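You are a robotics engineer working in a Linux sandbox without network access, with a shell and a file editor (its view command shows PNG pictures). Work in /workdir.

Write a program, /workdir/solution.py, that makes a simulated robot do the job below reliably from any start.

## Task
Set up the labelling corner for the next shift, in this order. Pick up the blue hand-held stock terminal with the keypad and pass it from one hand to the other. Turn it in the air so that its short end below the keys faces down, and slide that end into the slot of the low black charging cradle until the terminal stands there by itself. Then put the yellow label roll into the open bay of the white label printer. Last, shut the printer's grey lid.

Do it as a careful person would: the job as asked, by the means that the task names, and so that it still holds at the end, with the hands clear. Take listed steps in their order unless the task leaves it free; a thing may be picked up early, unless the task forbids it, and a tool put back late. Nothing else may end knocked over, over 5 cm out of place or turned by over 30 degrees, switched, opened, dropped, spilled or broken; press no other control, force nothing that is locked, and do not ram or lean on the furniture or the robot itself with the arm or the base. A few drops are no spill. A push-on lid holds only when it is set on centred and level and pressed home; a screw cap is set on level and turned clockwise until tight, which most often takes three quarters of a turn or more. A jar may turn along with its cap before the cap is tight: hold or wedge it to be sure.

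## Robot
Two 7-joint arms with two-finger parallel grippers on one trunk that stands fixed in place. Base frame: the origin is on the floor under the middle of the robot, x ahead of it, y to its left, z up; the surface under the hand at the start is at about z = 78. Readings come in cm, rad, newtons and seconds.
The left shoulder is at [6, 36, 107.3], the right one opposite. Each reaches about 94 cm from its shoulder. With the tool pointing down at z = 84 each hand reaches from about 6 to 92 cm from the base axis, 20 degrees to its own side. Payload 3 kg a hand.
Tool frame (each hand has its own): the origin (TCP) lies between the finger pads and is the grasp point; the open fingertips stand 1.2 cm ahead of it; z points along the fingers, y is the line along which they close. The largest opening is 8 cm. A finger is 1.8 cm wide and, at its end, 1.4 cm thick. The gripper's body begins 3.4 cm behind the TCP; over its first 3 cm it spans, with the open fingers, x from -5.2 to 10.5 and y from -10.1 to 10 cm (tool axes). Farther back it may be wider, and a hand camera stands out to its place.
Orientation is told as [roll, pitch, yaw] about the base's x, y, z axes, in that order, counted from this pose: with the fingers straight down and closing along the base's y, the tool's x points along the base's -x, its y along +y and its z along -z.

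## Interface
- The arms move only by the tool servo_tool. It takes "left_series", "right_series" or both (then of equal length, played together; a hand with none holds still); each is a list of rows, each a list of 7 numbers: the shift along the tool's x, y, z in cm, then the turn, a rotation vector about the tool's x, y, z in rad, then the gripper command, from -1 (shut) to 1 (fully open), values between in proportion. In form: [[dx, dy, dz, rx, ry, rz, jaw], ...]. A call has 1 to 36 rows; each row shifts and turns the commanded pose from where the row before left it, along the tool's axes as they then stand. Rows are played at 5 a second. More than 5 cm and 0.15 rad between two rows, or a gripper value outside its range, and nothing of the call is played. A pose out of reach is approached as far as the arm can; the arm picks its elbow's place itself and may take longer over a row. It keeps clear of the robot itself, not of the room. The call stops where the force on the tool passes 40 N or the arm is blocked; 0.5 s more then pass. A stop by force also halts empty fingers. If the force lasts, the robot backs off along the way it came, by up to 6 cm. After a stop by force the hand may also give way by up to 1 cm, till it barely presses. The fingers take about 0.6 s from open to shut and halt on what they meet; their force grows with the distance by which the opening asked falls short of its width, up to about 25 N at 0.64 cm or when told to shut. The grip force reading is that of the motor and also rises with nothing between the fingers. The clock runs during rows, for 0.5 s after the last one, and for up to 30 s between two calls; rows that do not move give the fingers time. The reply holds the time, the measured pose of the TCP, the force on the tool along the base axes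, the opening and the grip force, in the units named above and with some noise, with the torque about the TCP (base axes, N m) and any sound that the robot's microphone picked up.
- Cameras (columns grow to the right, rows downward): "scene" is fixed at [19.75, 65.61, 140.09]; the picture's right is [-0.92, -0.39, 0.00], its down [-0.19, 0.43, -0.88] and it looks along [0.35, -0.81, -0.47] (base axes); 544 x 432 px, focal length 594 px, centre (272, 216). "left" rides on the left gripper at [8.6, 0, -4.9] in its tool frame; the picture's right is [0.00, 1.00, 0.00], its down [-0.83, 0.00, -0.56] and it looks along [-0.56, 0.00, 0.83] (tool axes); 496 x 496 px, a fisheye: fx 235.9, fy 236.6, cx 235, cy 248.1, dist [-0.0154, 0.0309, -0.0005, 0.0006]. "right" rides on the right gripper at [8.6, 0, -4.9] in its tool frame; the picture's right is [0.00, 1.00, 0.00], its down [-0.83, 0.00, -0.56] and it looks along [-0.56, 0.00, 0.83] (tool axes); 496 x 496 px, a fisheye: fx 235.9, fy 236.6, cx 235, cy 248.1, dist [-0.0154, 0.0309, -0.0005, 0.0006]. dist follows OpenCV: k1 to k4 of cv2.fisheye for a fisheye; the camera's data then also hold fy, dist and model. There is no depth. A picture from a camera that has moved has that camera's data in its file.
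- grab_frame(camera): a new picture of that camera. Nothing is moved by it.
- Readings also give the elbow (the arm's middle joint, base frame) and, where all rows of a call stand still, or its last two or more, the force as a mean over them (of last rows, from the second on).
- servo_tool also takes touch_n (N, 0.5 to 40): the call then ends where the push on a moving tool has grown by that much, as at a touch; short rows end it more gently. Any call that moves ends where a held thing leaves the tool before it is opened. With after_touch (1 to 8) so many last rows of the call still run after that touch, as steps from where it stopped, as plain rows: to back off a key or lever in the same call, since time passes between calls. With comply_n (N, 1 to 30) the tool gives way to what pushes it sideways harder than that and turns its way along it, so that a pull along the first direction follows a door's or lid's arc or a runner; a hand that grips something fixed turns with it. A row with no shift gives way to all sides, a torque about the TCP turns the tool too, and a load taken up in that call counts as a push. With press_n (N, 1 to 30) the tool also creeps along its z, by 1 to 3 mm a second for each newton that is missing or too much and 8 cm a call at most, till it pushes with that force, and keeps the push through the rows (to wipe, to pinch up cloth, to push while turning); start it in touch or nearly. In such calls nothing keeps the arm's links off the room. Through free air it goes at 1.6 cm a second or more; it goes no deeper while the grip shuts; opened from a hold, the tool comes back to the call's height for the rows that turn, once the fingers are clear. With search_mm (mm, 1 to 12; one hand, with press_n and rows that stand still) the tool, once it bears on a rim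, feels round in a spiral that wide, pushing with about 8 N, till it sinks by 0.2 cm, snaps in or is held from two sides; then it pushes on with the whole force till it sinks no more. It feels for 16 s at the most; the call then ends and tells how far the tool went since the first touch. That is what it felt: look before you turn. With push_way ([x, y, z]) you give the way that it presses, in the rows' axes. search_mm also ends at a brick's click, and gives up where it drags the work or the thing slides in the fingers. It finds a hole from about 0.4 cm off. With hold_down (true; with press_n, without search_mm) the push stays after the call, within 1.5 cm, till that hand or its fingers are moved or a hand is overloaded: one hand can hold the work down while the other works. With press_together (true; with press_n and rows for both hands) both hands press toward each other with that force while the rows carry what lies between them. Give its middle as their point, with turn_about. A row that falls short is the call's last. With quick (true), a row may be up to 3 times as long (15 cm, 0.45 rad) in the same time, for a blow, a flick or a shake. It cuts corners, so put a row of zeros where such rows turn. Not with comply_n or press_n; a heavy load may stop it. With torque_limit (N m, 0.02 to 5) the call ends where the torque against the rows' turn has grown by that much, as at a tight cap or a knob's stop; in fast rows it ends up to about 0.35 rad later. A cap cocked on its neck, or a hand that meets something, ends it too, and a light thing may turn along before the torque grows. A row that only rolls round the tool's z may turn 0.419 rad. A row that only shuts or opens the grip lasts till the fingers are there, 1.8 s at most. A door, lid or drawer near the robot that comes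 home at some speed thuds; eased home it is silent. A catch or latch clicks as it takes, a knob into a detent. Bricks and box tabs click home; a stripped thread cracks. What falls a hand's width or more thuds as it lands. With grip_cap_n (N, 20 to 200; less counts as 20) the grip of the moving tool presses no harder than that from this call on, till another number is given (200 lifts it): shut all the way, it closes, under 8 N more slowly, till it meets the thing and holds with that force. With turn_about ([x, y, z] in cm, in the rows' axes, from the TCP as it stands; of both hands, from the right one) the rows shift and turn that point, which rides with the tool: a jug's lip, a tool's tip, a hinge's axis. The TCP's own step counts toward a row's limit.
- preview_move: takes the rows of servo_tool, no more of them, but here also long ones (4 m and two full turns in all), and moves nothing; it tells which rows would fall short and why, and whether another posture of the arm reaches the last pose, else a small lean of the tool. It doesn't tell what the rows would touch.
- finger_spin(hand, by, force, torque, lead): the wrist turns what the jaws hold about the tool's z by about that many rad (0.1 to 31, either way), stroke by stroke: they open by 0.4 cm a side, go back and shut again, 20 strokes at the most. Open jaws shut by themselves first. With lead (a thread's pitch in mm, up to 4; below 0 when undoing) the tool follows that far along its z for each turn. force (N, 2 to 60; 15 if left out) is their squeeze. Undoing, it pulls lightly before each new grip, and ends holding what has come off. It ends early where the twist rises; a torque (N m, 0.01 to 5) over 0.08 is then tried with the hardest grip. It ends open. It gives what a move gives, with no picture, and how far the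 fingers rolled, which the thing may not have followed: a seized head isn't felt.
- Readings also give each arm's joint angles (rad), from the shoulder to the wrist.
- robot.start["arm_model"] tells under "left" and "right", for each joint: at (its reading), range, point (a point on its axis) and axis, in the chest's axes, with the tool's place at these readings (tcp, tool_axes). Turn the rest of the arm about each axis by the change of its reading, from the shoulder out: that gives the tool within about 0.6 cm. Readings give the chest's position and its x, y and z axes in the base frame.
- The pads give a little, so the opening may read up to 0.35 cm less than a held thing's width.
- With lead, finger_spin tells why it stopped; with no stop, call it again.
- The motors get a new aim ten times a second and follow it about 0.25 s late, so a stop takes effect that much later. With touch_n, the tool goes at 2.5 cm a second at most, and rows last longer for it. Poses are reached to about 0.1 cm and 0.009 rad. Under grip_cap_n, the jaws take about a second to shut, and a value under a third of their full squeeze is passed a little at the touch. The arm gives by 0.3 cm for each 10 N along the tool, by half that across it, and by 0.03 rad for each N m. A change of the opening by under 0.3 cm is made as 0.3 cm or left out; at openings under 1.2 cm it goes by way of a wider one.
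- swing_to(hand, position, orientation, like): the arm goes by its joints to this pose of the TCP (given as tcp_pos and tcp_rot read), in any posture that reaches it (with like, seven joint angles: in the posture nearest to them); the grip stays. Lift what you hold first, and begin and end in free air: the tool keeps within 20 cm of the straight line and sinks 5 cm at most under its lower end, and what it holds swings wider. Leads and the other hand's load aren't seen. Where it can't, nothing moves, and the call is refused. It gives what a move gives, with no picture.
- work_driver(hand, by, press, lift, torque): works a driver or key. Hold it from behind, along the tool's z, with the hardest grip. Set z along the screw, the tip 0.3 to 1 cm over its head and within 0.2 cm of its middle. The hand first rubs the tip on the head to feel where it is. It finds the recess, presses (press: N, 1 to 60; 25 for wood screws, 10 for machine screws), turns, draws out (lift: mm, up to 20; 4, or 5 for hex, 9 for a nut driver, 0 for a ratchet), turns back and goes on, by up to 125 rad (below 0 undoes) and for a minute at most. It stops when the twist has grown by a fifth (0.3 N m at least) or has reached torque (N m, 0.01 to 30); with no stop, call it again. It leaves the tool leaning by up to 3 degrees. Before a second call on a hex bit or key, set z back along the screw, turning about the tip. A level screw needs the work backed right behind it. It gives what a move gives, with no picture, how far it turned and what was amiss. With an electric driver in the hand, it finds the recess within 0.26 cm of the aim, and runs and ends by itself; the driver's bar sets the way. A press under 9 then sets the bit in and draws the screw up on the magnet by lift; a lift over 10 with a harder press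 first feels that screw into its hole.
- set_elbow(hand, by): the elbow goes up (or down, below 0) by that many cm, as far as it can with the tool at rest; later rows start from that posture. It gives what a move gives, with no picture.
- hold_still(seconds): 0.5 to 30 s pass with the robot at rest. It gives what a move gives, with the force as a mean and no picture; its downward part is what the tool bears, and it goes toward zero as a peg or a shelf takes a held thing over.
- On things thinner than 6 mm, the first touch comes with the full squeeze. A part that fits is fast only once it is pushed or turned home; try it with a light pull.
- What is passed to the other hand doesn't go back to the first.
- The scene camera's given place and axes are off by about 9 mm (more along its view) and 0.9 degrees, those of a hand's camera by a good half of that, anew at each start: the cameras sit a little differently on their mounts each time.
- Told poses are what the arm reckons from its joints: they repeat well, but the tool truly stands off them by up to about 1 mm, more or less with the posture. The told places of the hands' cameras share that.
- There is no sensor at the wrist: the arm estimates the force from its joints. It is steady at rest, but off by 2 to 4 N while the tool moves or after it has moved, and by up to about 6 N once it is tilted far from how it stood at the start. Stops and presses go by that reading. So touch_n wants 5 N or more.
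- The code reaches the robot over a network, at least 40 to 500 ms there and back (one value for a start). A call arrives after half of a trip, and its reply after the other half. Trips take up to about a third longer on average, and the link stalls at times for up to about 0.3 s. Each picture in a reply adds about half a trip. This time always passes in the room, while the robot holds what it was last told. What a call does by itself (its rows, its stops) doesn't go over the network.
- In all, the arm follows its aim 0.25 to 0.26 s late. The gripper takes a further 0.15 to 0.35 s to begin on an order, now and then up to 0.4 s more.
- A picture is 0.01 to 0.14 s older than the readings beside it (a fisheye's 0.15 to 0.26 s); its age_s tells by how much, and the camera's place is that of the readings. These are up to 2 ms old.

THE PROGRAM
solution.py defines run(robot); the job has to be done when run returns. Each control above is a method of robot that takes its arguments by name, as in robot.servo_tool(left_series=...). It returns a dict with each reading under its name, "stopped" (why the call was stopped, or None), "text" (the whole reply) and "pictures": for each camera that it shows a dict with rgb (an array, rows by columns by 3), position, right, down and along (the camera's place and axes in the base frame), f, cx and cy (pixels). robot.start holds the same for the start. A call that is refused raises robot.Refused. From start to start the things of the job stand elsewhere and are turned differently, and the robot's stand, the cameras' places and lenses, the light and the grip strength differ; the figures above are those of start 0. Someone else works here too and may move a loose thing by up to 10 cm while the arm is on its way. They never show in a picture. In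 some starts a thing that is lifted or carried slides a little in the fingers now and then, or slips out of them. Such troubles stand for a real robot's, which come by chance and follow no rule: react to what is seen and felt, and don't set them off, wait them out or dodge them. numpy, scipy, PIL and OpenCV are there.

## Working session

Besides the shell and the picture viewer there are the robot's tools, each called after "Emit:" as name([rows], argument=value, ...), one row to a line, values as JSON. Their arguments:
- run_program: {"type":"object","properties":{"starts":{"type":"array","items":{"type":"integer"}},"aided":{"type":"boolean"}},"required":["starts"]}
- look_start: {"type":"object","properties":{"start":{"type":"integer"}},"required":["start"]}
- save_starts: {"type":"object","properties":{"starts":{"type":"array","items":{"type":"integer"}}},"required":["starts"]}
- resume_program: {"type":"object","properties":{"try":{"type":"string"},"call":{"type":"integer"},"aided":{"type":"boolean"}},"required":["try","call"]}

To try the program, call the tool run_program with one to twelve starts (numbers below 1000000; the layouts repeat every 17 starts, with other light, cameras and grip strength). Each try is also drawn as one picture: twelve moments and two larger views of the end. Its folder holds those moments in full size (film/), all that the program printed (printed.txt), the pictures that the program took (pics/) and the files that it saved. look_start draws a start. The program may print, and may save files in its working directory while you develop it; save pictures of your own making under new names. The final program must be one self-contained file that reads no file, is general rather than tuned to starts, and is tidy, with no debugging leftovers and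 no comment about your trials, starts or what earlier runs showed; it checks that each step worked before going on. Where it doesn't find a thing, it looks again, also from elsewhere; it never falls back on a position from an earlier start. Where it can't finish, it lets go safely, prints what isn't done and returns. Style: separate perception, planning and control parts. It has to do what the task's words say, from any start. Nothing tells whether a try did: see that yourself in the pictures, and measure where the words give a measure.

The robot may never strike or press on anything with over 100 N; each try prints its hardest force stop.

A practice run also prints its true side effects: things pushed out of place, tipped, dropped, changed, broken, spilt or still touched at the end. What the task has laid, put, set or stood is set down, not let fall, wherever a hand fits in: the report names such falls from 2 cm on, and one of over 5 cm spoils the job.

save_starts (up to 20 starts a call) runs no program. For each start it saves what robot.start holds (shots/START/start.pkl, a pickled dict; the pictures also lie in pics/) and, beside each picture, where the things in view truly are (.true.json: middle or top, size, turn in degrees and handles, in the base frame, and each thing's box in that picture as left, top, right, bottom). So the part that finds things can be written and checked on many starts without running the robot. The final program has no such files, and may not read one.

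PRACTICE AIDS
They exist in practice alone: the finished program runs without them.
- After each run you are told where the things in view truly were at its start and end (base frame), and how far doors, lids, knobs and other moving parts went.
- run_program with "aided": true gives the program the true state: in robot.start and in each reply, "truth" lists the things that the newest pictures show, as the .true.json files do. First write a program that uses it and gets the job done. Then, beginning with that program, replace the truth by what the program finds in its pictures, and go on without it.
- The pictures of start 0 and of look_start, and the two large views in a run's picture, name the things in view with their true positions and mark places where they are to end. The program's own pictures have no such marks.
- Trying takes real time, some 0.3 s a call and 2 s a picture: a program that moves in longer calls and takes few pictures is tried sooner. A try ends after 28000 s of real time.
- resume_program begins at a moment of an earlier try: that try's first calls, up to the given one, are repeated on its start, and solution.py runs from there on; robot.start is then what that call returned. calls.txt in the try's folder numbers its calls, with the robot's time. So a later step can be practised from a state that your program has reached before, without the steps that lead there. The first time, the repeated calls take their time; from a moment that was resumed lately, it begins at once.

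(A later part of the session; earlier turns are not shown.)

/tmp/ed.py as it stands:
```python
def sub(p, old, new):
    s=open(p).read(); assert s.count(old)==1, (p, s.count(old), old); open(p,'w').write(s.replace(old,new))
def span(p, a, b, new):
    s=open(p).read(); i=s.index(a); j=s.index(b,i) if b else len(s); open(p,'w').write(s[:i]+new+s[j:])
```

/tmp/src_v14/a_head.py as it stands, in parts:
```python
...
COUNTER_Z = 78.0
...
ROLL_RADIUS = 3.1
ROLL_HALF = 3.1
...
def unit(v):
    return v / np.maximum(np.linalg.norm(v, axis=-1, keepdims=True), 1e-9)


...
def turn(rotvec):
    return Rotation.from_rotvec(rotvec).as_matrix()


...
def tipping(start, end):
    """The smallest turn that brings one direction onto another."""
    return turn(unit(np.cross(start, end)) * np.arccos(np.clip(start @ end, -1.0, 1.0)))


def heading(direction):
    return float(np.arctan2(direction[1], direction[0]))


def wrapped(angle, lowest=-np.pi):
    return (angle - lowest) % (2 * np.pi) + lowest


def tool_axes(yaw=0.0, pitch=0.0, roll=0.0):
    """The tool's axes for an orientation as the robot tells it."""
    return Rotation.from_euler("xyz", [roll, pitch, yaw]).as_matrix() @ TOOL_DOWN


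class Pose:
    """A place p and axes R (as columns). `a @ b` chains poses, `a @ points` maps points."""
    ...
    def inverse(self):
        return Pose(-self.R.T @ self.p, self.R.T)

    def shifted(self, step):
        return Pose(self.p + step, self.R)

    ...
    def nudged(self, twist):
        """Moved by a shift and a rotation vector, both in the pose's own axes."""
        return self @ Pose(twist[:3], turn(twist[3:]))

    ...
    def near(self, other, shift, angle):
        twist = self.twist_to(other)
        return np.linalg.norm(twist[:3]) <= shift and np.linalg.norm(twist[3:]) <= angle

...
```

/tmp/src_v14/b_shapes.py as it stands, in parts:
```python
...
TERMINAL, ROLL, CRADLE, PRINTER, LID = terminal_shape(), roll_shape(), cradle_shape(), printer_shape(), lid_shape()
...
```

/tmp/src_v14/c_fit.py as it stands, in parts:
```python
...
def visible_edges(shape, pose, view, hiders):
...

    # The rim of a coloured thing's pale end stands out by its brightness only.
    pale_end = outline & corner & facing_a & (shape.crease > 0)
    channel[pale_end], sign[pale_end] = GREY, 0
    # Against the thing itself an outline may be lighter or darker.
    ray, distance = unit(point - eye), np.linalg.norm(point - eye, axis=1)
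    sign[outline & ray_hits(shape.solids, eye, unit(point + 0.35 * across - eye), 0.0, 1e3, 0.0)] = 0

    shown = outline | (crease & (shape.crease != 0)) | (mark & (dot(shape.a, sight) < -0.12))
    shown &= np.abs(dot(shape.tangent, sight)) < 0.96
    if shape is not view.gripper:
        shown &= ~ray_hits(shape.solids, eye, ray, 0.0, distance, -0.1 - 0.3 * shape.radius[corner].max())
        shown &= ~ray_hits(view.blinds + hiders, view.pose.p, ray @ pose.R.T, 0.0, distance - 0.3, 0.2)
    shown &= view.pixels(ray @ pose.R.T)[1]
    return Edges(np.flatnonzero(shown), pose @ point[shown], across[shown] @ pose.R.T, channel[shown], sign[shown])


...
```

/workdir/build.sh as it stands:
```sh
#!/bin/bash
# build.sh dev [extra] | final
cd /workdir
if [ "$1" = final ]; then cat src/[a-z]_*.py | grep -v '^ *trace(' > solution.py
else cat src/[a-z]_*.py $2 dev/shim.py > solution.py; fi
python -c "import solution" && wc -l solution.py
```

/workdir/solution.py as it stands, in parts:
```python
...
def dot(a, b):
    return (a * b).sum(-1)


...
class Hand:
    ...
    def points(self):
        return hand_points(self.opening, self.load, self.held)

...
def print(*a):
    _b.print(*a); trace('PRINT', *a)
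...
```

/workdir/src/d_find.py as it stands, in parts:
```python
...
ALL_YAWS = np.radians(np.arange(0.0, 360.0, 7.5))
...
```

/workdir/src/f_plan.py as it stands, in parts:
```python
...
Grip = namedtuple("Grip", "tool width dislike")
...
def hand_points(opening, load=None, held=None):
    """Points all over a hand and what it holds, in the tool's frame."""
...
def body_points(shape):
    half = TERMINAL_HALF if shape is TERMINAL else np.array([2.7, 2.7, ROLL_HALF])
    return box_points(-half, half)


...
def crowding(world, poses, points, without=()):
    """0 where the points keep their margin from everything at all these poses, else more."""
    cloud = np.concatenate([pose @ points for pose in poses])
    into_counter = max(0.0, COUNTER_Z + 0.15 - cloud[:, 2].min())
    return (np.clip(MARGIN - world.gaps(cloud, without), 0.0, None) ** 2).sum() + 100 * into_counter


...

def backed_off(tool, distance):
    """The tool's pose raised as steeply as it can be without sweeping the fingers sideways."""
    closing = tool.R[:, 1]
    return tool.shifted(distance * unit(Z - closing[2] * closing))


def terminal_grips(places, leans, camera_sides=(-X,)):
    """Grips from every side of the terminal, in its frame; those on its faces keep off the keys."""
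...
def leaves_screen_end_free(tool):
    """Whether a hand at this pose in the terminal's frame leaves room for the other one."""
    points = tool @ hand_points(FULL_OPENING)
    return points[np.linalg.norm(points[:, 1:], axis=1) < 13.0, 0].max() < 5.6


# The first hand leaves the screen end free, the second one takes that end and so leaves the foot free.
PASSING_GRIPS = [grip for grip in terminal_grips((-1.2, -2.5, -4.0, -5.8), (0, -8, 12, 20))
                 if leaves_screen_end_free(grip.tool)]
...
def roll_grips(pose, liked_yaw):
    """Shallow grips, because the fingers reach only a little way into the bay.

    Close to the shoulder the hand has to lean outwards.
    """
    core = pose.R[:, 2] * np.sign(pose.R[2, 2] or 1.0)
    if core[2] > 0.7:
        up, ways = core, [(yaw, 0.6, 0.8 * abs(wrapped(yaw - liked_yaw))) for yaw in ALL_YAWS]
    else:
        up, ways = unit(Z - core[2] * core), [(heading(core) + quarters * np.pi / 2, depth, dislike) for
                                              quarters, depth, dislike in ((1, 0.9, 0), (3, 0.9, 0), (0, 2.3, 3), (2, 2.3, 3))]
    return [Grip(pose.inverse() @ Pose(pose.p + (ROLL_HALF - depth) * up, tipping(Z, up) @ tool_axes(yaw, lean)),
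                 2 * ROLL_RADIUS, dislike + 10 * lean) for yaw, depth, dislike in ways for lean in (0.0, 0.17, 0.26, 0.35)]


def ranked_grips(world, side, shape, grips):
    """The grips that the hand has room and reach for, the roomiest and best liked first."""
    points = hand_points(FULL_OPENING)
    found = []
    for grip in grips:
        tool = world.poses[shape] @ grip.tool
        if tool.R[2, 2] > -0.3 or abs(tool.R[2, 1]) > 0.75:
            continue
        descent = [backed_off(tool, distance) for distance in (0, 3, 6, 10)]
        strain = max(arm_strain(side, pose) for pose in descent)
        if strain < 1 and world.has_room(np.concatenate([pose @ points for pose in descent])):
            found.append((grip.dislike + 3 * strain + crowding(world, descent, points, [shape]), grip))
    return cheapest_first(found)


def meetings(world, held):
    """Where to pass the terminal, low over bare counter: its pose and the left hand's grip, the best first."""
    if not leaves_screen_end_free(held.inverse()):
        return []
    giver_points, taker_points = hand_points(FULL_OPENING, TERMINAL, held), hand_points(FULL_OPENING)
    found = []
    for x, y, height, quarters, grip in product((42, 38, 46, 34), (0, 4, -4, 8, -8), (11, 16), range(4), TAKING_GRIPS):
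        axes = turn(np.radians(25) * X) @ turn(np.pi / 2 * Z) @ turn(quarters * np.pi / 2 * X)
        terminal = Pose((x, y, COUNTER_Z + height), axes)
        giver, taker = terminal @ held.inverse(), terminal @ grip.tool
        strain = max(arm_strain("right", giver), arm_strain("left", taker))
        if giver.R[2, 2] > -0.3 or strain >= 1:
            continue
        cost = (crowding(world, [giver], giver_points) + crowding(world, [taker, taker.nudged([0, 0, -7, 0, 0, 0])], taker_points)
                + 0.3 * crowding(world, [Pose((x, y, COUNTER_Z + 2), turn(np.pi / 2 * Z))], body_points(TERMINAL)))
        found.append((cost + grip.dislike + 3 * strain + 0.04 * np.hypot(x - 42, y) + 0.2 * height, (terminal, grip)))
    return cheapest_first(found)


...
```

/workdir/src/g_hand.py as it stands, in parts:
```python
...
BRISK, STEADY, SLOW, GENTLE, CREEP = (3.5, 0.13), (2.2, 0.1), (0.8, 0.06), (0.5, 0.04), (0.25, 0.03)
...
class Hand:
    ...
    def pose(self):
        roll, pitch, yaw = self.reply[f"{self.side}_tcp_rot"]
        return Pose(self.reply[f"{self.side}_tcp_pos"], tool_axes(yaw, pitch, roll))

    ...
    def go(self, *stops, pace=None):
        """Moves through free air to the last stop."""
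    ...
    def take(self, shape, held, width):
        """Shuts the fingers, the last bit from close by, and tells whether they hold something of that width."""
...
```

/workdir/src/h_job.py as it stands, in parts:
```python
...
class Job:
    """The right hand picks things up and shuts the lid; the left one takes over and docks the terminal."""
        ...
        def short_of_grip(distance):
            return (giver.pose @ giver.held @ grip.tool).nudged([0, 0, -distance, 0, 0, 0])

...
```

```bash
cd /workdir; cat src/h_job.py; cat dev/shim.py
```

```text
# ======================================================================================
# Control: the job
# ======================================================================================

ATTEMPTS = 6


class Impasse(Exception):
    """The job can't be carried on."""


class Job:
    """The right hand picks things up and shuts the lid; the left one takes over and docks the terminal."""

    def __init__(self, robot):
        self.world = World()
        self.left, self.right = (Hand(robot, side, self.world.last_places) for side in HANDS)
        self.left.partner, self.right.partner = self.right, self.left
        self.failed_grips = []
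        self.passed = self.latched = False

    # ---- Getting about and looking ---------------------------------------------------

    def way(self, hand, goal):
        return clear_way(self.world, hand.side, hand.pose, goal, hand.points)

    def travel(self, hand, goal):
        hand.go(*self.way(hand, goal))

    def park(self, hand):
        if not hand.pose.near(PARKING[hand.side], 2.0, 0.2):
            self.travel(hand, PARKING[hand.side])

    def make_room_for(self, hand):
        self.park(hand.partner)

    def look_from(self, hand, pose):
        self.travel(hand, within_reach(hand.side, pose))
        return hand.look()

    def locate(self, hand, shape):
        """Looks for a thing that is lost, first where it last was, then from one place after the other."""
        self.make_room_for(hand)
        near, views = self.world.last_places.get(shape), []
        for pose in ([] if near is None else lookouts_over(near)) + LOOKOUTS[hand.side]:
            views.append(self.look_from(hand, pose))
            if len(views) > 1 and self.world.find(shape, views[-2:]):
                return
        raise Impasse(f"the {shape.name} isn't to be found where it can be taken or used")

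    def check_load(self, hand, witness=None):
        """Looks how the held thing lies in the fingers now, and gives the views."""
        views = [hand.look()] + ([witness.look()] if witness else [])
        if witness or not hand.sees_load_edge_on:
            hand.held = pose_in_hand(hand.load, views, hand.held, self.world.solids([hand.load]))
        return views

    def survey(self):
        views = []
        for hand in (self.left, self.right):
            self.make_room_for(hand)
            hand.set_opening(FULL_OPENING)
            own = [self.look_from(hand, pose) for pose in LOOKOUTS[hand.side][:FIRST_LOOKS[hand.side]]]
            seat_camera(own)
            views += own
        for shape in self.world.take_stock(views):
            self.locate(self.left if shape is CRADLE else self.right, shape)
        self.world.map_clutter(views + [self.look_from(self.left, PARKING["left"])])

    # ---- Picking up and laying down --------------------------------------------------

    def get_ready(self, hand, shape):
        self.make_room_for(hand)
        hand.set_opening(FULL_OPENING)
        if shape not in self.world.poses:
            self.locate(hand, shape)

    def choose_grip(self, hand, shape, grips, suits=lambda held: True):
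        """The best grip within reach that suits what comes next and hasn't failed before, or None."""
        pose = self.world.poses[shape]
        grips = [grip for grip in grips if not any((pose @ grip.tool).near(tool, 0.9, 0.2) for tool in self.failed_grips)]
        for grip in ranked_grips(self.world, hand.side, shape, grips)[:20]:
            tool = pose @ grip.tool
            if hand.can_reach(*self.way(hand, backed_off(tool, 10.0)), tool) and suits(grip.tool.inverse()):
                return grip
        return None

    def stays_put(self, shape, view):
        """Whether a view taken on the way to a thing shows it where the grip was planned for."""
        planned = self.world.poses[shape]
        if not self.world.find(shape, [view]):
            self.world.lose(shape)
        elif planned.near(self.world.poses[shape], 1.0, 0.12):
            return True
        print(f"The {shape.name} isn't where it was; planning anew.")
        return False

    def descend_on(self, hand, shape, grip):
        """Brings the open fingers round a thing, looking twice on the way, and tells whether they got there."""
        self.travel(hand, backed_off(self.world.poses[shape] @ grip.tool, 10.0))
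        for start, end in ((10.0, 3.5), (3.3, 0.0)):
            view = hand.look()
            if not self.stays_put(shape, view):
                return False
            if end:
                self.world.review(ROLL if shape is TERMINAL else PRINTER, view)
            tool = self.world.poses[shape] @ grip.tool
            goal = backed_off(tool, end)
            if hand.feel(backed_off(tool, start), goal) and not hand.pose.near(goal, 0.5, 0.05):
                print(f"The {hand.side} hand met something on its way to the {shape.name}.")
                self.failed_grips.append(tool)
                return False
        return True

    def pick(self, hand, shape, grip):
        """One attempt to take a resting thing and lift it clear."""
        if grip is None:
            if not self.failed_grips:
                raise Impasse(f"the {shape.name} lies where the {hand.side} hand can't take it")
            self.failed_grips.clear()
            return
        lift_end = backed_off(self.world.poses[shape] @ grip.tool, 10.0)
        if self.descend_on(hand, shape, grip):
            if hand.take(shape, grip.tool.inverse(), grip.width):
                self.check_load(hand)
                if hand.held.near(grip.tool.inverse(), 1.0, 0.15):
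                    self.world.lose(shape)
                    hand.rise(4.5)
                    return
            print(f"The {hand.side} hand got no proper hold of the {shape.name}.")
            self.failed_grips.append(hand.pose)
            hand.set_opening(FULL_OPENING)
        hand.go(lift_end, pace=STEADY)

    def lay_down(self, hand):
        shape, held = hand.load, hand.held
        for place in laying_places(self.world, hand.side, shape, held)[:20]:
            way = self.way(hand, place.shifted(3 * Z))
            if hand.can_reach(*way, place):
                hand.go(*way)
                hand.feel(place.shifted(-1.0 * Z), pace=CREEP, touch=6.0)
                hand.set_opening(FULL_OPENING)
                self.world.poses[shape] = place @ held
                hand.rise(10.0, STEADY)
                return
        raise Impasse(f"there is no place to lay the {shape.name} down")

    # ---- The terminal ----------------------------------------------------------------

    def tell_ends_apart(self, hand):
        """The terminal's back is plain, so its contacts have to show which end is which."""
        self.world.settle_ends(self.look_from(hand, lookout_at_end(self.world, hand.side, hand.mount.told)))

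    def hold_terminal(self, hand, grips, plan_for):
        """Gets the terminal into a grip for which there is a plan, and gives that plan.

        Where it lies badly for such a grip, it is first taken anyhow and laid in the open.
        """
        for _ in range(ATTEMPTS):
            if hand.load:
                plan = plan_for(hand.held)
                if plan:
                    return plan
                print("This grip on the terminal won't do; laying it down to take it anew.")
                self.lay_down(hand)
            self.get_ready(hand, TERMINAL)
            rise, _, facing = self.world.poses[TERMINAL].R[2]
            if facing < 0.7 and abs(rise) < 0.7:
                self.tell_ends_apart(hand)
            self.pick(hand, TERMINAL, self.choose_grip(hand, TERMINAL, grips, plan_for)
                      or self.choose_grip(hand, TERMINAL, ANY_GRIPS))
        raise Impasse(f"the {hand.side} hand gets no proper hold of the terminal")

    def offer_terminal(self):
        """Holds the terminal out where the left hand can take it, and gives that hand's grip."""
        giver = self.right
        for terminal, grip in self.hold_terminal(giver, PASSING_GRIPS, lambda held: meetings(self.world, held))[:20]:
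            way, tool = self.way(giver, terminal @ giver.held.inverse()), terminal @ grip.tool
            if giver.can_reach(*way):
                giver.go(*way)
                if self.left.can_reach(*self.way(self.left, tool.nudged([0, 0, -9, 0, 0, 0])), tool):
                    return grip
        self.lay_down(giver)
        raise Setback("the hands found no place to meet")

    def pass_terminal(self):
        giver, taker = self.right, self.left
        self.make_room_for(giver)
        taker.set_opening(5.4)
        grip = self.offer_terminal()

        def short_of_grip(distance):
            return (giver.pose @ giver.held @ grip.tool).nudged([0, 0, -distance, 0, 0, 0])

        self.check_load(giver)
        self.travel(taker, short_of_grip(9.0))
        self.check_load(giver)
        taker.go(short_of_grip(4.6))
        self.check_load(giver)
        taker.feel(short_of_grip(4.4), short_of_grip(0.0))
        if not (taker.pose.near(short_of_grip(0.0), 1.0, 0.1) and taker.take(TERMINAL, grip.tool.inverse(), grip.width)):
            taker.set_opening(5.4)
            taker.go(taker.pose.nudged([0, 0, -8, 0, 0, 0]))
            self.make_room_for(giver)
            self.lay_down(giver)
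            raise Setback("the left hand missed the terminal")
        self.passed = True
        giver.set_opening(FULL_OPENING)
        giver.go(giver.pose.nudged([0, 0, -8, 0, 0, 0]), pace=STEADY)

    def seat_within_reach(self, held):
        for seat in SEATS:
            stops = docking_stops(self.world, seat, held)
            if room_to_dock(self.world, seat, held) and self.left.can_reach(
                    *turning_stops("left", self.left.pose, stops.far), *stops[1:]):
                return seat
        return None

    def bring_terminal_to_cradle(self):
        """Turns the terminal upright, carries it to the cradle, and gives the seat that it is meant for."""
        hand, world = self.left, self.world
        self.make_room_for(hand)
        for _ in range(ATTEMPTS):
            seat, planned = self.hold_terminal(hand, DOCKING_GRIPS, self.seat_within_reach), world.poses[CRADLE]
            self.travel(hand, docking_stops(world, seat, hand.held).far)
            views = self.check_load(hand)
            if hand.sees_load_edge_on and not world.find(CRADLE, views):
                world.lose(CRADLE)
                self.locate(self.right, CRADLE)
                self.make_room_for(hand)
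            elif planned.near(world.poses[CRADLE], 2.0, 0.2):
                stops = docking_stops(world, seat, hand.held)
                hand.go(stops.low, stops.before)
                return seat
        raise Impasse("the left hand can't bring the terminal to the cradle")

    def slide_terminal_in(self, seat):
        hand, world, witness = self.left, self.world, None
        watch = watching_pose(world)
        if hand.sees_load_edge_on and self.right.can_reach(*self.way(self.right, watch)):
            witness = self.right
            self.travel(witness, watch)

        def stops_after_a_look():
            views = self.check_load(hand, witness)
            in_front = placed(TERMINAL, hand.pose @ hand.held)
            if witness and not any(world.accept(world.refit(CRADLE, some, in_front), 1.0)
                                   for some in (views, views[:1], views[1:])):
                raise Setback("the cradle isn't where it was")
            return docking_stops(world, seat, hand.held)

        for attempt in range(4):
            *_, before, over, _ = stops_after_a_look()
            hand.feel(before, over.shifted(0.2 * (before.p - over.p)))
            *_, before, over, seated = stops_after_a_look()
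            hand.feel(hand.pose.at_height(max(hand.pose.p[2], over.p[2])), over, seated.shifted(-0.8 * Z), pace=GENTLE)
            if attempt > 0 and not hand.pose.near(seated, 0.6, 0.1):
                hand.press(10.0, search_mm=6.0, push_way=[float(part) for part in -Z @ hand.pose.R])
            self.check_load(hand, witness)
            if (hand.pose @ hand.held).near(world.poses[CRADLE] @ seat, 0.7, 0.12):
                return
            print("The terminal didn't go down into the slot; lining it up again.")
            hand.go(hand.pose.at_height(before.p[2]), before, pace=SLOW)
        raise Impasse("the terminal doesn't go into the slot")

    def dock_terminal(self):
        hand = self.left
        if not self.passed:
            self.pass_terminal()
        elif not hand.load and self.docked():
            return
        self.slide_terminal_in(self.bring_terminal_to_cradle())
        hand.set_opening(min(hand.opening + 2.8, FULL_OPENING))
        hand.go(hand.pose.nudged([0, 0, -6, 0, 0, 0]), pace=SLOW)
        hand.rise(4.0)
        if not self.docked():
            raise Setback("the terminal doesn't stand in the cradle")

    def docked(self):
        """Looks whether the terminal stands in the cradle, if need be from a second place."""
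        if self.right.pose.near(watching_pose(self.world), 3.0, 0.2):
            if self.world.terminal_is_docked([self.right.look()]):
                return True
        self.make_room_for(self.left)
        for pose in (self.world.poses[CRADLE] @ station((-16, 0, 28), 0, -17), LOOKOUTS["left"][0]):
            view = self.look_from(self.left, pose)
            if self.world.terminal_is_docked([view]):
                return True
            self.world.find(CRADLE, [view])
        return False

    # ---- The roll and the lid --------------------------------------------------------

    def hold_roll(self):
        """Gives the hand that holds the roll: the right one, unless only the left one can take it."""
        for _ in range(ATTEMPTS):
            for hand in (self.right, self.left):
                if hand.load:
                    return hand
            self.get_ready(self.right, ROLL)
            grips = roll_grips(self.world.poses[ROLL], self.world.poses[PRINTER].yaw)
            for hand in (self.right, self.left):
                grip = self.choose_grip(hand, ROLL, grips)
                if grip:
                    self.get_ready(hand, ROLL)
                    break
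            self.pick(hand, ROLL, grip)
        raise Impasse("neither hand gets a proper hold of the roll")

    def lower_roll(self, hand):
        world = self.world
        for short_by in (0.5, 1.1):
            low, before, over, bottom = loading_stops(world, hand.held, short_by)
            if hand.can_reach(*turning_stops(hand.side, hand.pose, before), over, bottom):
                break
        self.travel(hand, low if hand.pose.p[2] < before.p[2] - 1.0 else before)
        hand.go(before, over)
        world.find(PRINTER, self.check_load(hand))
        _, before, over, bottom = loading_stops(world, hand.held, short_by)
        hand.go(over)
        rim = world.poses[PRINTER].p[2] + BAY_RIM
        hand.feel(bottom.at_height(rim + 1.0))
        hand.feel(bottom.shifted(-0.3 * Z), pace=CREEP, touch=6.0)
        if hand.pose.p[2] > rim - 0.3:
            hand.go(over, pace=SLOW)
            hand.go(before)
            raise Setback("the roll didn't go down into the bay")
        hand.rise(0.4, CREEP)
        hand.set_opening(hand.opening + 0.5)
        hand.go(hand.pose.at_height(over.p[2]), pace=SLOW)

    def loaded(self):
        self.make_room_for(self.right)
        printer = self.world.poses[PRINTER]
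        return any(self.world.roll_is_in_bay([self.look_from(self.right, printer @ pose)])
                   for pose in (station((0, 0, 19)), station((-1, 0, 26), 0, -12)))

    def load_roll(self):
        lost = ROLL not in self.world.poses and not (self.right.load or self.left.load)
        if lost and self.world.over_printer(self.world.last_places[ROLL]) and self.loaded():
            return
        self.lower_roll(self.hold_roll())
        if not self.loaded():
            raise Setback("the roll isn't in the bay")

    def shut_lid(self):
        hand, printer = self.right, self.world.poses[PRINTER]
        hand.set_opening(0.0)
        for stroke in lid_strokes(printer, hand.side):
            if hand.can_reach(*self.way(hand, stroke[0]), *stroke[1:]):
                break
        else:
            raise Impasse("the lid is out of reach")
        self.travel(hand, stroke[0])
        hand.feel(stroke[1])
        hand.heard_click = self.latched
        hand.feel(*stroke[2:], touch=20.0)
        axes = printer.R @ TOOL_DOWN
        hand.go(lid_contact(printer, 0.15, 10.6, 1.2, 0.0, axes), pace=SLOW)
        hand.feel(lid_contact(printer, 0.0, 10.6, -0.6, 0.0, axes), pace=CREEP)
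        for force in (14.0, 22.0, 30.0):
            if not hand.heard_click:
                hand.press(force)
        if not hand.heard_click:
            hand.feel(hand.pose.shifted(-1.5 * Z), pace=CREEP, touch=None)
        self.latched = hand.heard_click
        hand.rise(6.0, SLOW)
        hand.set_opening(FULL_OPENING)
        view = self.look_from(hand, printer @ station((-12, 0, 24), 0, -6))
        if not (self.world.lid_looks_shut([view]) and self.latched):
            raise Setback("the lid hasn't latched")
        self.world.lid_angle = 0.0

    # ---- Seeing it through -----------------------------------------------------------

    def persist(self, step):
        """Repeats a step after setbacks; a slip is no sign of a bad plan, so it counts for less."""
        patience = ATTEMPTS
        while True:
            try:
                return step()
            except Setback as setback:
                patience -= 0.25 if isinstance(setback, Slip) else 1.0
                if patience <= 0:
                    raise Impasse(str(setback)) from None
                print(f"Setback: {setback}; trying again.")
                self.withdraw()
                self.untangle()

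    def withdraw(self):
        """Takes the empty hands out of the way of whatever has come down."""
        for hand in (self.right, self.left):
            if hand.load:
                continue
            with suppress(Setback):
                if hand.pose.p[2] < COUNTER_Z + 24:
                    hand.go(hand.pose.nudged([0, 0, -4, 0, 0, 0]), pace=STEADY)
                hand.go(within_reach(hand.side, hand.pose.at_height(max(hand.pose.p[2], COUNTER_Z + 31))))
                if hand.can_reach(*self.way(hand, PARKING[hand.side])):
                    self.park(hand)

    def untangle(self):
        for hand in (self.right, self.left):
            free = not hand.load and hand.pose.p[2] > COUNTER_Z + 26
            if free and (hand.tangled or not hand.pose.near(PARKING[hand.side], 2.0, 0.2)):
                with suppress(Setback):
                    hand.unwind(PARKING[hand.side])

    def leave_safely(self):
        """Lays whatever is still held on bare counter, and takes the hands away."""
        for hand in (self.left, self.right):
            if hand.load:
                self.withdraw()
                with suppress(Setback, Impasse):
                    self.lay_down(hand)
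        self.withdraw()


def run(robot):
    job = Job(robot)
    steps = [("looking over the counter", job.survey), ("docking the terminal", job.dock_terminal),
             ("loading the roll", job.load_roll), ("shutting the lid", job.shut_lid)]
    try:
        while steps:
            job.persist(steps[0][1])
            steps.pop(0)
        print("Done: the terminal stands in its cradle, the roll is in the printer and the lid is shut.")
    except Impasse as impasse:
        print(f"Stopped because {impasse}. Not done: {', '.join(name for name, _ in steps)}.")
    job.leave_safely()


# ---- development shim ----
import pickle as _pickle, traceback as _tb, builtins as _b
np.set_printoptions(precision=2, suppress=True, linewidth=250)
_LOG = []; _CALLS = [0]; _T = [0.0]
def _fmt(x):
    if isinstance(x, Pose):
        e = Rotation.from_matrix(x.R).as_euler('xyz', degrees=True) if x.R[2, 2] > 0.2 or abs(x.R[2, 0]) > 0.95 else Rotation.from_matrix(x.R @ TOOL_DOWN).as_euler('xyz', degrees=True)
        return '<%.2f %.2f %.2f|%.1f %.1f %.1f>' % (*x.p, *e)
    if isinstance(x, (float, np.floating)): return '%.2f' % x
    if isinstance(x, tuple): return '(' + ' '.join(map(_fmt, x)) + ')'
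    if isinstance(x, np.ndarray) and x.size > 100: return '[..]'
    return str(x)
def trace(*a):
    if a[0] == 'play':
        _, s, n, goal, opt, r = a
        a = ('play', s, n, goal, opt or '', 'err', np.array(r[s + '_tcp_pos']) - goal.p, 'w', r[s + '_grip_width'], 'F', np.array(r[s + '_force']), (r['stopped'] or '')[:75], r.get('heard') or '')
    if a[0] == 'preview': a = (*a[:3], 'ok' if 'fall short' not in a[3] else a[3].replace('\n', ' ')[:260])
    if a[0] == 'clutter': np.save('clutter.npy', a[1].astype(np.uint8))
    with open('trace.txt', 'a') as f: _b.print('#%d t%.0f' % (_CALLS[0], _T[0]), *map(_fmt, a), file=f)
def print(*a):
    _b.print(*a); trace('PRINT', *a)
class _Spy:
    def __init__(s, robot):
        s._r = robot; s.start = robot.start; s.Refused = robot.Refused
        if 'left' not in (s.start.get('pictures') or {}) or 'right' not in s.start['pictures']:
            s.start = robot.hold_still(seconds=0.5)
            s.start['pictures'] = {c: robot.grab_frame(camera=c)['pictures'][c] for c in HANDS}
        _LOG.append(('start', {}, s.start))
    def __getattr__(s, name):
        def call(**kw):
            try: r = getattr(s._r, name)(**kw)
            except s._r.Refused as e:
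                _LOG.append((name, kw, str(e))); trace('REFUSED', name, str(e)[:300]); raise
            _CALLS[0] += 1; _T[0] = r.get('t', _T[0]); _LOG.append((name, kw, r))
            for t in r.get('truth') or []:
                if t['name'] in ('stock terminal', 'label roll'): trace('   TRUE', t['name'], t['centre'], t['yaw'], t['tilt'])
            return r
        return call
_run = run
def run(robot):
    try: _run(_Spy(robot))
    except Exception: trace(_tb.format_exc()); raise
    finally: _pickle.dump(_LOG, open('calls.pkl', 'wb'))
```

```bash
cd /workdir; cp -r src /tmp/src_v18; cat /tmp/ed.py; python - <<'E'
import re
p='src/c_fit.py'; s=open(p).read(); s=s.replace("(dot(shape.a, sight) < -0.12)","(dot(shape.a, sight) < -0.26)"); open(p,'w').write(s)
p='src/f_plan.py'; s=open(p).read()
s=s.replace("(0, -8, 12, 20))","(0, 12, 20))")
s=s.replace("return points[np.linalg.norm(points[:, 1:], axis=1) < 13.0, 0].max() < 5.6","return tool.p[0] < -0.8 and points[np.linalg.norm(points[:, 1:], axis=1) < 13.0, 0].max() < 7.0")
open(p,'w').write(s)
E
./build.sh dev; python - <<'E'
import solution as S, numpy as np
for g in S.terminal_grips((-1.2, -2.5, -4.0, -5.8), (0, 12, 20)):
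    pts=g.tool@S.hand_points(8.0)
    m=pts[np.linalg.norm(pts[:,1:],axis=1)<13,0].max()
    if g.tool.p[2]>0.4 and g.tool.p[2]<0.6 or g.tool.p[1]>1.7 and g.tool.p[1]<1.9: print(g.tool.p, g.tool.R[:,0].round(2), round(m,2), S.leaves_screen_end_free(g.tool))
print(len(S.PASSING_GRIPS))
E
awk 'length>120{print FILENAME": "FNR": "length}' src/*.py
```

```text
def sub(p, old, new):
    s=open(p).read(); assert s.count(old)==1, (p, s.count(old), old); open(p,'w').write(s.replace(old,new))
def span(p, a, b, new):
    s=open(p).read(); i=s.index(a); j=s.index(b,i) if b else len(s); open(p,'w').write(s[:i]+new+s[j:])
1855 solution.py
[-1.2  0.   0.5] [-1.  0.  0.] 4.8 True
[-1.2  0.   0.5] [-0.98  0.    0.21] 7.16 False
[-1.2  0.   0.5] [-0.94  0.    0.34] 9.57 False
[-2.5  0.   0.5] [-1.  0.  0.] 3.5 True
[-2.5  0.   0.5] [-0.98  0.    0.21] 5.86 True
[-2.5  0.   0.5] [-0.94  0.    0.34] 8.27 False
[-4.   0.   0.5] [-1.  0.  0.] 2.0 True
[-4.   0.   0.5] [-0.98  0.    0.21] 4.36 True
[-4.   0.   0.5] [-0.94  0.    0.34] 6.77 True
[-5.8  0.   0.5] [-1.  0.  0.] 0.2 True
[-5.8  0.   0.5] [-0.98  0.    0.21] 2.56 True
[-5.8  0.   0.5] [-0.94  0.    0.34] 4.97 True
[-5.8  1.8  0. ] [-1.  0.  0.] -0.6 True
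[-5.8  1.8  0. ] [-0.98  0.21  0.  ] 2.56 True
[-5.8  1.8  0. ] [-0.94  0.34  0.  ] 3.94 True
72
src/f_plan.py: 184: 127
src/f_plan.py: 186: 123
src/f_plan.py: 217: 130
src/h_job.py: 81: 122
src/h_job.py: 201: 121
```

```bash
cd /workdir; python - <<'E'
exec(open('/tmp/ed.py').read())
p='src/f_plan.py'
span(p,"    core = pose.R[:, 2] * np.sign(pose.R[2, 2] or 1.0)\n","def ranked_grips",'''    core = pose.R[:, 2] * np.sign(pose.R[2, 2] or 1.0)
    if core[2] > 0.7:
        up = core
        ways = [(yaw, 0.6, 0.8 * abs(wrapped(yaw - liked_yaw))) for yaw in ALL_YAWS]
    else:
        up = unit(Z - core[2] * core)
        ways = [(heading(core) + quarters * np.pi / 2, depth, dislike)
                for quarters, depth, dislike in ((1, 0.9, 0), (3, 0.9, 0), (0, 2.3, 3), (2, 2.3, 3))]
    grips = []
    for (yaw, depth, dislike), lean in product(ways, (0.0, 0.17, 0.26, 0.35)):
        tool = Pose(pose.p + (ROLL_HALF - depth) * up, tipping(Z, up) @ tool_axes(yaw, lean))
        grips.append(Grip(pose.inverse() @ tool, 2 * ROLL_RADIUS, dislike + 10 * lean))
    return grips


''')
sub(p,'''        cost = (crowding(world, [giver], giver_points) + crowding(world, [taker, taker.nudged([0, 0, -7, 0, 0, 0])], taker_points)
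                + 0.3 * crowding(world, [Pose((x, y, COUNTER_Z + 2), turn(np.pi / 2 * Z))], body_points(TERMINAL)))
''','''        below = Pose((x, y, COUNTER_Z + 2), turn(np.pi / 2 * Z))
        cost = (crowding(world, [giver], giver_points) + crowding(world, [taker, drawn_back(taker, 7.0)], taker_points)
                + 0.3 * crowding(world, [below], body_points(TERMINAL)))
''')
sub(p,'''def backed_off(tool, distance):''','''def drawn_back(tool, distance):
    """The tool's pose moved back along its fingers."""
    return tool.shifted(-distance * tool.R[:, 2])


def backed_off(tool, distance):''')
p='src/h_job.py'
sub(p,'''        grips = [grip for grip in grips if not any((pose @ grip.tool).near(tool, 0.9, 0.2) for tool in self.failed_grips)]
        for grip in ranked_grips(self.world, hand.side, shape, grips)[:20]:''','''        untried = [grip for grip in grips
                   if not any((pose @ grip.tool).near(tool, 0.9, 0.2) for tool in self.failed_grips)]
        for grip in ranked_grips(self.world, hand.side, shape, untried)[:20]:''')
sub(p,"tool.nudged([0, 0, -9, 0, 0, 0])","drawn_back(tool, 9.0)")
sub(p,"return (giver.pose @ giver.held @ grip.tool).nudged([0, 0, -distance, 0, 0, 0])","return drawn_back(giver.pose @ giver.held @ grip.tool, distance)")
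sub(p,'''        if not (taker.pose.near(short_of_grip(0.0), 1.0, 0.1) and taker.take(TERMINAL, grip.tool.inverse(), grip.width)):
''','''        in_place = taker.pose.near(short_of_grip(0.0), 1.0, 0.1)
        if not (in_place and taker.take(TERMINAL, grip.tool.inverse(), grip.width)):
''')
sub(p,"taker.go(taker.pose.nudged([0, 0, -8, 0, 0, 0]))","taker.go(drawn_back(taker.pose, 8.0))")
sub(p,"giver.go(giver.pose.nudged([0, 0, -8, 0, 0, 0]), pace=STEADY)","giver.go(drawn_back(giver.pose, 8.0), pace=STEADY)")
sub(p,"hand.go(hand.pose.nudged([0, 0, -6, 0, 0, 0]), pace=SLOW)","hand.go(drawn_back(hand.pose, 6.0), pace=SLOW)")
sub(p,"hand.go(hand.pose.nudged([0, 0, -4, 0, 0, 0]), pace=STEADY)","hand.go(drawn_back(hand.pose, 4.0), pace=STEADY)")
E
grep -n "nudged(\[0, 0" src/*.py; awk 'length>120{print FILENAME": "FNR": "length}' src/*.py; ./build.sh dev; ls dev; ls runs | tail -5; cat dev/x_passed.py; grep -l "planning anew" runs/*/*/printed.txt runs/*/printed.txt 2>/dev/null | head
```

```text
1868 solution.py
base.py
data.py
e1.py
e2.py
e3.py
e4.py
mont.py
runs.py
s.sh
shim.py
show.py
t.sh
tr.py
vis.py
x1.py
x_passed.py
018_start36
018_start37
018_start38
018_start39
018_start40

_init = Job.__init__
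def _init2(self, robot):
    _init(self, robot); self.passed = True
    self.docked_once = False
Job.__init__ = _init2
_survey = Job.survey
def _survey2(self):
    _survey(self); self.world.lose(TERMINAL)
Job.survey = _survey2
```

```bash
cd /workdir; cat > dev/x_moved.py <<'E'

_survey = Job.survey
def _survey2(self):
    _survey(self)
    rng = np.random.default_rng(int(abs(self.world.poses[ROLL].p[0]) * 1000))
    for shape in (TERMINAL, ROLL):
        a, d = rng.uniform(0, 6.28), rng.uniform(5, 9.5)
        p = self.world.poses[shape]
        self.world.poses[shape] = Pose(p.p + [d * np.cos(a), d * np.sin(a), 0], turn(rng.uniform(-.4, .4) * Z) @ p.R)
        print("falsified", shape.name, p.p, self.world.poses[shape].p)
Job.survey = _survey2
E
./build.sh dev dev/x_moved.py
```

```text
1879 solution.py
```

Emit:
run_program(starts=[45,56,41,48], aided=true)

```text
start 45: the program ran to its end; ended at 234 s after 138 calls; force stops 0; side effects: none; picture: runs/019_start45/film.png
truly, at the start (base frame, cm): stock terminal middle [44.8, 3.0, 79.2], turned -90.0 degrees; charging cradle well top [75.0, 15.0, 79.8], turned -90.0 degrees; label roll middle [32.1, 5.0, 81.1], turned 91.0 degrees; printer roll bay top [69.7, -1.0, 79.4], turned -90.0 degrees; printer lid middle [76.3, -1.0, 92.9], turned to 100.0 degrees (shut 0.0, open 100.0); print key middle [60.2, -5.0, 87.0], slid to -0.0 (shut 0.0, open 0.2); price checker middle [71.0, -25.0, 88.0], turned -90.0 degrees; rubber stamp middle [45.0, -30.0, 81.9], turned -90.0 degrees; price checker power key middle [67.2, -22.2, 81.2], slid to -0.0 (shut 0.0, open 0.2); printer power key middle [60.2, 3.0, 87.0], slid to -0.0 (shut 0.0, open 0.2); price checker clear key middle [67.2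, -27.8, 81.2], slid to -0.0 (shut 0.0, open 0.2); label printer middle [64.5, -1.0, 82.9], turned -90.0 degrees; terminal three key middle [45.6, 1.2, 80.4], slid to -0.0 (shut 0.0, open 0.2); dome cap middle [57.0, -49.3, 86.1], turned 88.0 degrees; terminal six key middle [44.1, 1.2, 80.4], slid to -0.0 (shut 0.0, open 0.2); terminal nine key middle [42.6, 1.2, 80.4], slid to -0.0 (shut 0.0, open 0.2)
truly, at the end (base frame, cm): stock terminal middle [75.0, 14.9, 87.5], turned -90.0 degrees; charging cradle well top [75.0, 15.0, 79.8], turned -90.0 degrees; label roll middle [69.5, -0.9, 82.5], turned 94.0 degrees; printer lid middle [69.7, -1.0, 87.4], turned to -0.0 degrees (shut 0.0, open 100.0); rubber stamp middle [45.0, -30.0, 81.9], turned -90.0 degrees; dome cap middle [57.0, -49.3, 86.1], turned 88.0 degrees; kids wash bottle middle [60.2, -53.9, 90.8], turned -87.0 degrees; print key middle [60.2, -5.0, 87.0], slid to -0.0 (shut 0.0, open 0.2); price checker middle [71.0, -25.0, 88.0], turned -90.0 degrees; price checker clear key middle [67.2, -27.8, 81.2], slid to -0.0 (shut 0.0, open 0.2); kids wash bottle middle [64.5, -49.5, 86.1], turned 88.0 degrees; dome cap middle [67.7, -53.5, 91.1], turned -87.0 degrees; kids wash bottle middle [61.7, -51.1, 81.2], turned -100.0 degrees; printer power key middle [60.2, 3.0, 87.0], slid to -0.0 (shut 0.0, open 0.2); kids wash bottle middle [59.9, -64.7, 91.4], turned -100.0 degrees
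truly, parts that move: printer lid turns from 0 (shut) to 100 (open) degrees: 100 at the start, -0 to 100 on the way, -0 at the end; print key slides from 0 (shut) to 2 (open) mm: -0 at the start, -0 to -0 on the way, -0 at the end; price checker power key slides from 0 (shut) to 2 (open) mm: -0 at the start, -0 to -0 on the way, -0 at the end; printer power key slides from 0 (shut) to 2 (open) mm: -0 at the start, -0 to -0 on the way, -0 at the end; price checker clear key slides from 0 (shut) to 2 (open) mm: -0 at the start, -0 to -0 on the way, -0 at the end; terminal three key slides from 0 (shut) to 2 (open) mm: -0 at the start, -0 to -0 on the way, -0 at the end; terminal six key slides from 0 (shut) to 2 (open) mm: -0 at the start, -0 to -0 on the way, -0 at the end; terminal nine key slides from 0 (shut) to 2 (open) mm: -0 at the start, -0 to -0 on the way, -0 at the end
falsified terminal [44.7   2.97 79.2 ] [45.85 -2.68 79.2 ]
falsified label roll [32.07  4.97 81.09] [35.58 11.01 81.09]
The terminal isn't where it was; planning anew.
The label roll isn't where it was; planning anew.
Done: the terminal stands in its cradle, the roll is in the printer and the lid is shut.

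start 56: the program ran to its end; ended at 215 s after 133 calls; force stops 0; side effects: none; picture: runs/019_start56/film.png
truly, at the start (base frame, cm): stock terminal middle [44.8, 3.0, 79.2], turned -90.0 degrees; charging cradle well top [75.0, 15.0, 79.8], turned -90.0 degrees; label roll middle [29.4, 4.6, 81.1], turned 9.0 degrees; printer roll bay top [69.7, -1.0, 79.4], turned -90.0 degrees; printer lid middle [76.3, -1.0, 92.9], turned to 100.0 degrees (shut 0.0, open 100.0); print key middle [60.2, -5.0, 87.0], slid to -0.0 (shut 0.0, open 0.2); price checker middle [71.0, -25.0, 88.0], turned -90.0 degrees; price checker power key middle [67.2, -22.2, 81.2], slid to -0.0 (shut 0.0, open 0.2); printer power key middle [60.2, 3.0, 87.0], slid to -0.0 (shut 0.0, open 0.2); price checker clear key middle [67.2, -27.8, 81.2], slid to -0.0 (shut 0.0, open 0.2); rubber stamp middle [45.0, -30.0, 81.9], turned -90.0 degrees; label printer middle [64.5, -1.0, 82.9], turned -90.0 degrees; charging cradle middle [75.0, 15.0, 81.8], turned -90.0 degrees; dome cap middle [57.0, -49.3, 86.1], turned 88.0 degrees; kids wash bottle middle [60.2, -53.9, 90.8], turned -87.0 degrees; terminal one key middle [45.6, 4.8, 80.4], slid to -0.0 (shut 0.0, open 0.2)
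truly, at the end (base frame, cm): stock terminal middle [75.0, 14.9, 87.6], turned -90.0 degrees; label roll middle [69.3, -1.0, 82.5], turned 9.0 degrees; printer lid middle [69.7, -1.0, 87.4], turned to -0.0 degrees (shut 0.0, open 100.0); rubber stamp middle [45.0, -30.0, 81.9], turned -90.0 degrees; dome cap middle [57.0, -49.3, 86.1], turned 88.0 degrees; kids wash bottle middle [60.2, -53.9, 90.8], turned -87.0 degrees; print key middle [60.2, -5.0, 87.0], slid to -0.0 (shut 0.0, open 0.2); price checker middle [71.0, -25.0, 88.0], turned -90.0 degrees; price checker clear key middle [67.2, -27.8, 81.2], slid to -0.0 (shut 0.0, open 0.2); kids wash bottle middle [64.5, -49.5, 86.1], turned 88.0 degrees; dome cap middle [67.7, -53.5, 91.1], turned -87.0 degrees; kids wash bottle middle [61.7, -51.1, 81.2], turned -100.0 degrees; printer power key middle [60.2, 3.0, 87.0], slid to -0.0 (shut 0.0, open 0.2); kids wash bottle middle [59.9, -64.7, 91.4], turned -100.0 degrees
truly, parts that move: printer lid turns from 0 (shut) to 100 (open) degrees: 100 at the start, -0 to 100 on the way, -0 at the end; print key slides from 0 (shut) to 2 (open) mm: -0 at the start, -0 to -0 on the way, -0 at the end; price checker power key slides from 0 (shut) to 2 (open) mm: -0 at the start, -0 to -0 on the way, -0 at the end; printer power key slides from 0 (shut) to 2 (open) mm: -0 at the start, -0 to -0 on the way, -0 at the end; price checker clear key slides from 0 (shut) to 2 (open) mm: -0 at the start, -0 to -0 on the way, -0 at the end; terminal one key slides from 0 (shut) to 2 (open) mm: -0 at the start, -0 to -0 on the way, -0 at the end; terminal four key slides from 0 (shut) to 2 (open) mm: -0 at the start, -0 to -0 on the way, -0 at the end; terminal seven key slides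 from 0 (shut) to 2 (open) mm: -0 at the start, -0 to -0 on the way, -0 at the end
falsified terminal [44.7   3.   79.26] [37.66  4.67 79.26]
falsified label roll [29.36  4.61 81.14] [31.13 12.98 81.14]
The terminal isn't where it was; planning anew.
Done: the terminal stands in its cradle, the roll is in the printer and the lid is shut.

start 41: the program ran to its end; ended at 243 s after 137 calls; force stops 0; side effects: none; picture: runs/019_start41/film.png
truly, at the start (base frame, cm): stock terminal middle [49.8, 3.0, 79.2], turned -90.0 degrees; charging cradle well top [80.0, 15.0, 79.8], turned -90.0 degrees; label roll middle [44.6, -10.3, 81.1], turned -57.0 degrees; printer roll bay top [74.7, -1.0, 79.4], turned -90.0 degrees; printer lid middle [81.3, -1.0, 92.9], turned to 100.0 degrees (shut 0.0, open 100.0); print key middle [65.2, -5.0, 87.0], slid to -0.0 (shut 0.0, open 0.2); printer power key middle [65.2, 3.0, 87.0], slid to -0.0 (shut 0.0, open 0.2); rubber stamp middle [50.0, -30.0, 81.9], turned -90.0 degrees; terminal six key middle [49.1, 1.2, 80.4], slid to -0.0 (shut 0.0, open 0.2); terminal three key middle [50.6, 1.2, 80.4], slid to -0.0 (shut 0.0, open 0.2); terminal nine key middle [47.6, 1.2, 80.4], slid to -0.0 (shut 0.0, open 0.2); terminal enter key middle [46.1, 1.2, 80.4], slid to -0.0 (shut 0.0, open 0.2); terminal five key middle [49.1, 3.0, 80.4], slid to -0.0 (shut 0.0, open 0.2); terminal two key middle [50.6, 3.0, 80.4], slid to -0.0 (shut 0.0, open 0.2); terminal eight key middle [47.6, 3.0, 80.4], slid to -0.0 (shut 0.0, open 0.2); terminal zero key middle [46.1, 3.0, 80.4], slid to -0.0 (shut 0.0, open 0.2)
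truly, at the end (base frame, cm): stock terminal middle [79.9, 15.0, 87.6], turned -90.0 degrees; label roll middle [74.2, -0.9, 82.5], turned -55.0 degrees; printer lid middle [74.7, -1.0, 87.4], turned to -0.0 degrees (shut 0.0, open 100.0); rubber stamp middle [50.0, -30.0, 81.9], turned -90.0 degrees; dome cap middle [62.0, -49.3, 86.1], turned 88.0 degrees; kids wash bottle middle [65.2, -53.9, 90.8], turned -87.0 degrees; print key middle [65.2, -5.0, 87.0], slid to -0.0 (shut 0.0, open 0.2); price checker middle [76.0, -25.0, 88.0], turned -90.0 degrees; kids wash bottle middle [66.7, -51.1, 81.2], turned -100.0 degrees
truly, parts that move: printer lid turns from 0 (shut) to 100 (open) degrees: 100 at the start, -0 to 100 on the way, -0 at the end; print key slides from 0 (shut) to 2 (open) mm: -0 at the start, -0 to -0 on the way, -0 at the end; printer power key slides from 0 (shut) to 2 (open) mm: -0 at the start, -0 to -0 on the way, -0 at the end; terminal six key slides from 0 (shut) to 2 (open) mm: -0 at the start, -0 to -0 on the way, -0 at the end; terminal three key slides from 0 (shut) to 2 (open) mm: -0 at the start, -0 to -0 on the way, -0 at the end; terminal nine key slides from 0 (shut) to 2 (open) mm: -0 at the start, -0 to -0 on the way, -0 at the end; terminal enter key slides from 0 (shut) to 2 (open) mm: -0 at the start, -0 to -0 on the way, -0 at the end; terminal five key slides from 0 (shut) to 2 (open) mm: -0 at the start, -0 to -0 on the way, -0 at the end
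falsified terminal [49.7   2.96 79.25] [43.47  0.33 79.25]
falsified label roll [ 44.58 -10.35  81.15] [ 40.03 -14.4   81.15]
The terminal isn't where it was; planning anew.
The label roll isn't where it was; planning anew.
Done: the terminal stands in its cradle, the roll is in the printer and the lid is shut.

start 48: the program ran to its end; ended at 290 s after 185 calls; force stops 0; side effects: none; picture: runs/019_start48/film.png
truly, at the start (base frame, cm): stock terminal middle [44.8, 3.0, 79.2], turned -90.0 degrees; charging cradle well top [75.0, 15.0, 79.8], turned -90.0 degrees; label roll middle [59.0, -29.0, 81.1], turned -48.0 degrees; printer roll bay top [69.7, -1.0, 79.4], turned -90.0 degrees; printer lid middle [76.3, -1.0, 92.9], turned to 100.0 degrees (shut 0.0, open 100.0); printer power key middle [60.2, 3.0, 87.0], slid to -0.0 (shut 0.0, open 0.2); charging cradle middle [75.0, 15.0, 81.8], turned -90.0 degrees; rubber stamp middle [45.0, -30.0, 81.9], turned -90.0 degrees; print key middle [60.2, -5.0, 87.0], slid to -0.0 (shut 0.0, open 0.2); label printer middle [64.5, -1.0, 82.9], turned -90.0 degrees; terminal one key middle [45.6, 4.8, 80.4], slid to -0.0 (shut 0.0, open 0.2); kids wash bottle middle [60.2, -53.9, 90.8], turned -87.0 degrees; charging cradle plug middle [93.8, 15.5, 86.5], turned -90.0 degrees; dome cap middle [57.0, -49.3, 86.1], turned 88.0 degrees; terminal four key middle [44.1, 4.8, 80.4], slid to -0.0 (shut 0.0, open 0.2); price checker middle [71.0, -25.0, 88.0], turned -90.0 degrees
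truly, at the end (base frame, cm): stock terminal middle [75.1, 14.9, 87.6], turned -90.0 degrees; charging cradle well top [75.0, 15.0, 79.8], turned -90.0 degrees; label roll middle [70.8, -0.8, 82.5], turned 170.0 degrees; printer lid middle [69.7, -1.0, 87.4], turned to -0.0 degrees (shut 0.0, open 100.0); rubber stamp middle [45.0, -30.0, 81.9], turned -90.0 degrees; dome cap middle [57.0, -49.3, 86.1], turned 88.0 degrees; kids wash bottle middle [60.2, -53.9, 90.8], turned -87.0 degrees; print key middle [60.2, -5.0, 87.0], slid to -0.0 (shut 0.0, open 0.2); price checker middle [71.0, -25.0, 88.0], turned -90.0 degrees; price checker clear key middle [67.2, -27.8, 81.2], slid to -0.0 (shut 0.0, open 0.2); price checker power key middle [67.2, -22.2, 81.2], slid to -0.0 (shut 0.0, open 0.2); kids wash bottle middle [64.5, -49.5, 86.1], turned 88.0 degrees; dome cap middle [67.7, -53.5, 91.1], turned -87.0 degrees; kids wash bottle middle [61.7, -51.1, 81.2], turned -100.0 degrees; terminal one key middle [73.9, 16.7, 88.4], slid to -0.0 (shut 0.0, open 0.2); terminal two key middle [73.9, 14.9, 88.4], slid to -0.0 (shut 0.0, open 0.2)
truly, parts that move: printer lid turns from 0 (shut) to 100 (open) degrees: 100 at the start, -0 to 100 on the way, -0 at the end; printer power key slides from 0 (shut) to 2 (open) mm: -0 at the start, -0 to -0 on the way, -0 at the end; print key slides from 0 (shut) to 2 (open) mm: -0 at the start, -0 to -0 on the way, -0 at the end; terminal one key slides from 0 (shut) to 2 (open) mm: -0 at the start, -0 to -0 on the way, -0 at the end; terminal four key slides from 0 (shut) to 2 (open) mm: -0 at the start, -0 to -0 on the way, -0 at the end; price checker clear key slides from 0 (shut) to 2 (open) mm: -0 at the start, -0 to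 -0 on the way, -0 at the end; price checker power key slides from 0 (shut) to 2 (open) mm: -0 at the start, -0 to -0 on the way, -0 at the end; terminal seven key slides from 0 (shut) to 2 (open) mm: -0 at the start, -0 to -0 on the way, -0 at the end
falsified terminal [44.67  3.01 79.26] [40.96 -3.12 79.26]
falsified label roll [ 58.98 -29.03  81.13] [ 55.75 -20.42  81.13]
The terminal isn't where it was; planning anew.
The terminal isn't where it was; planning anew.
Setback: the terminal slipped out of the left hand; trying again.
This grip on the terminal won't do; laying it down to take it anew.
Done: the terminal stands in its cradle, the roll is in the printer and the lid is shut.
```

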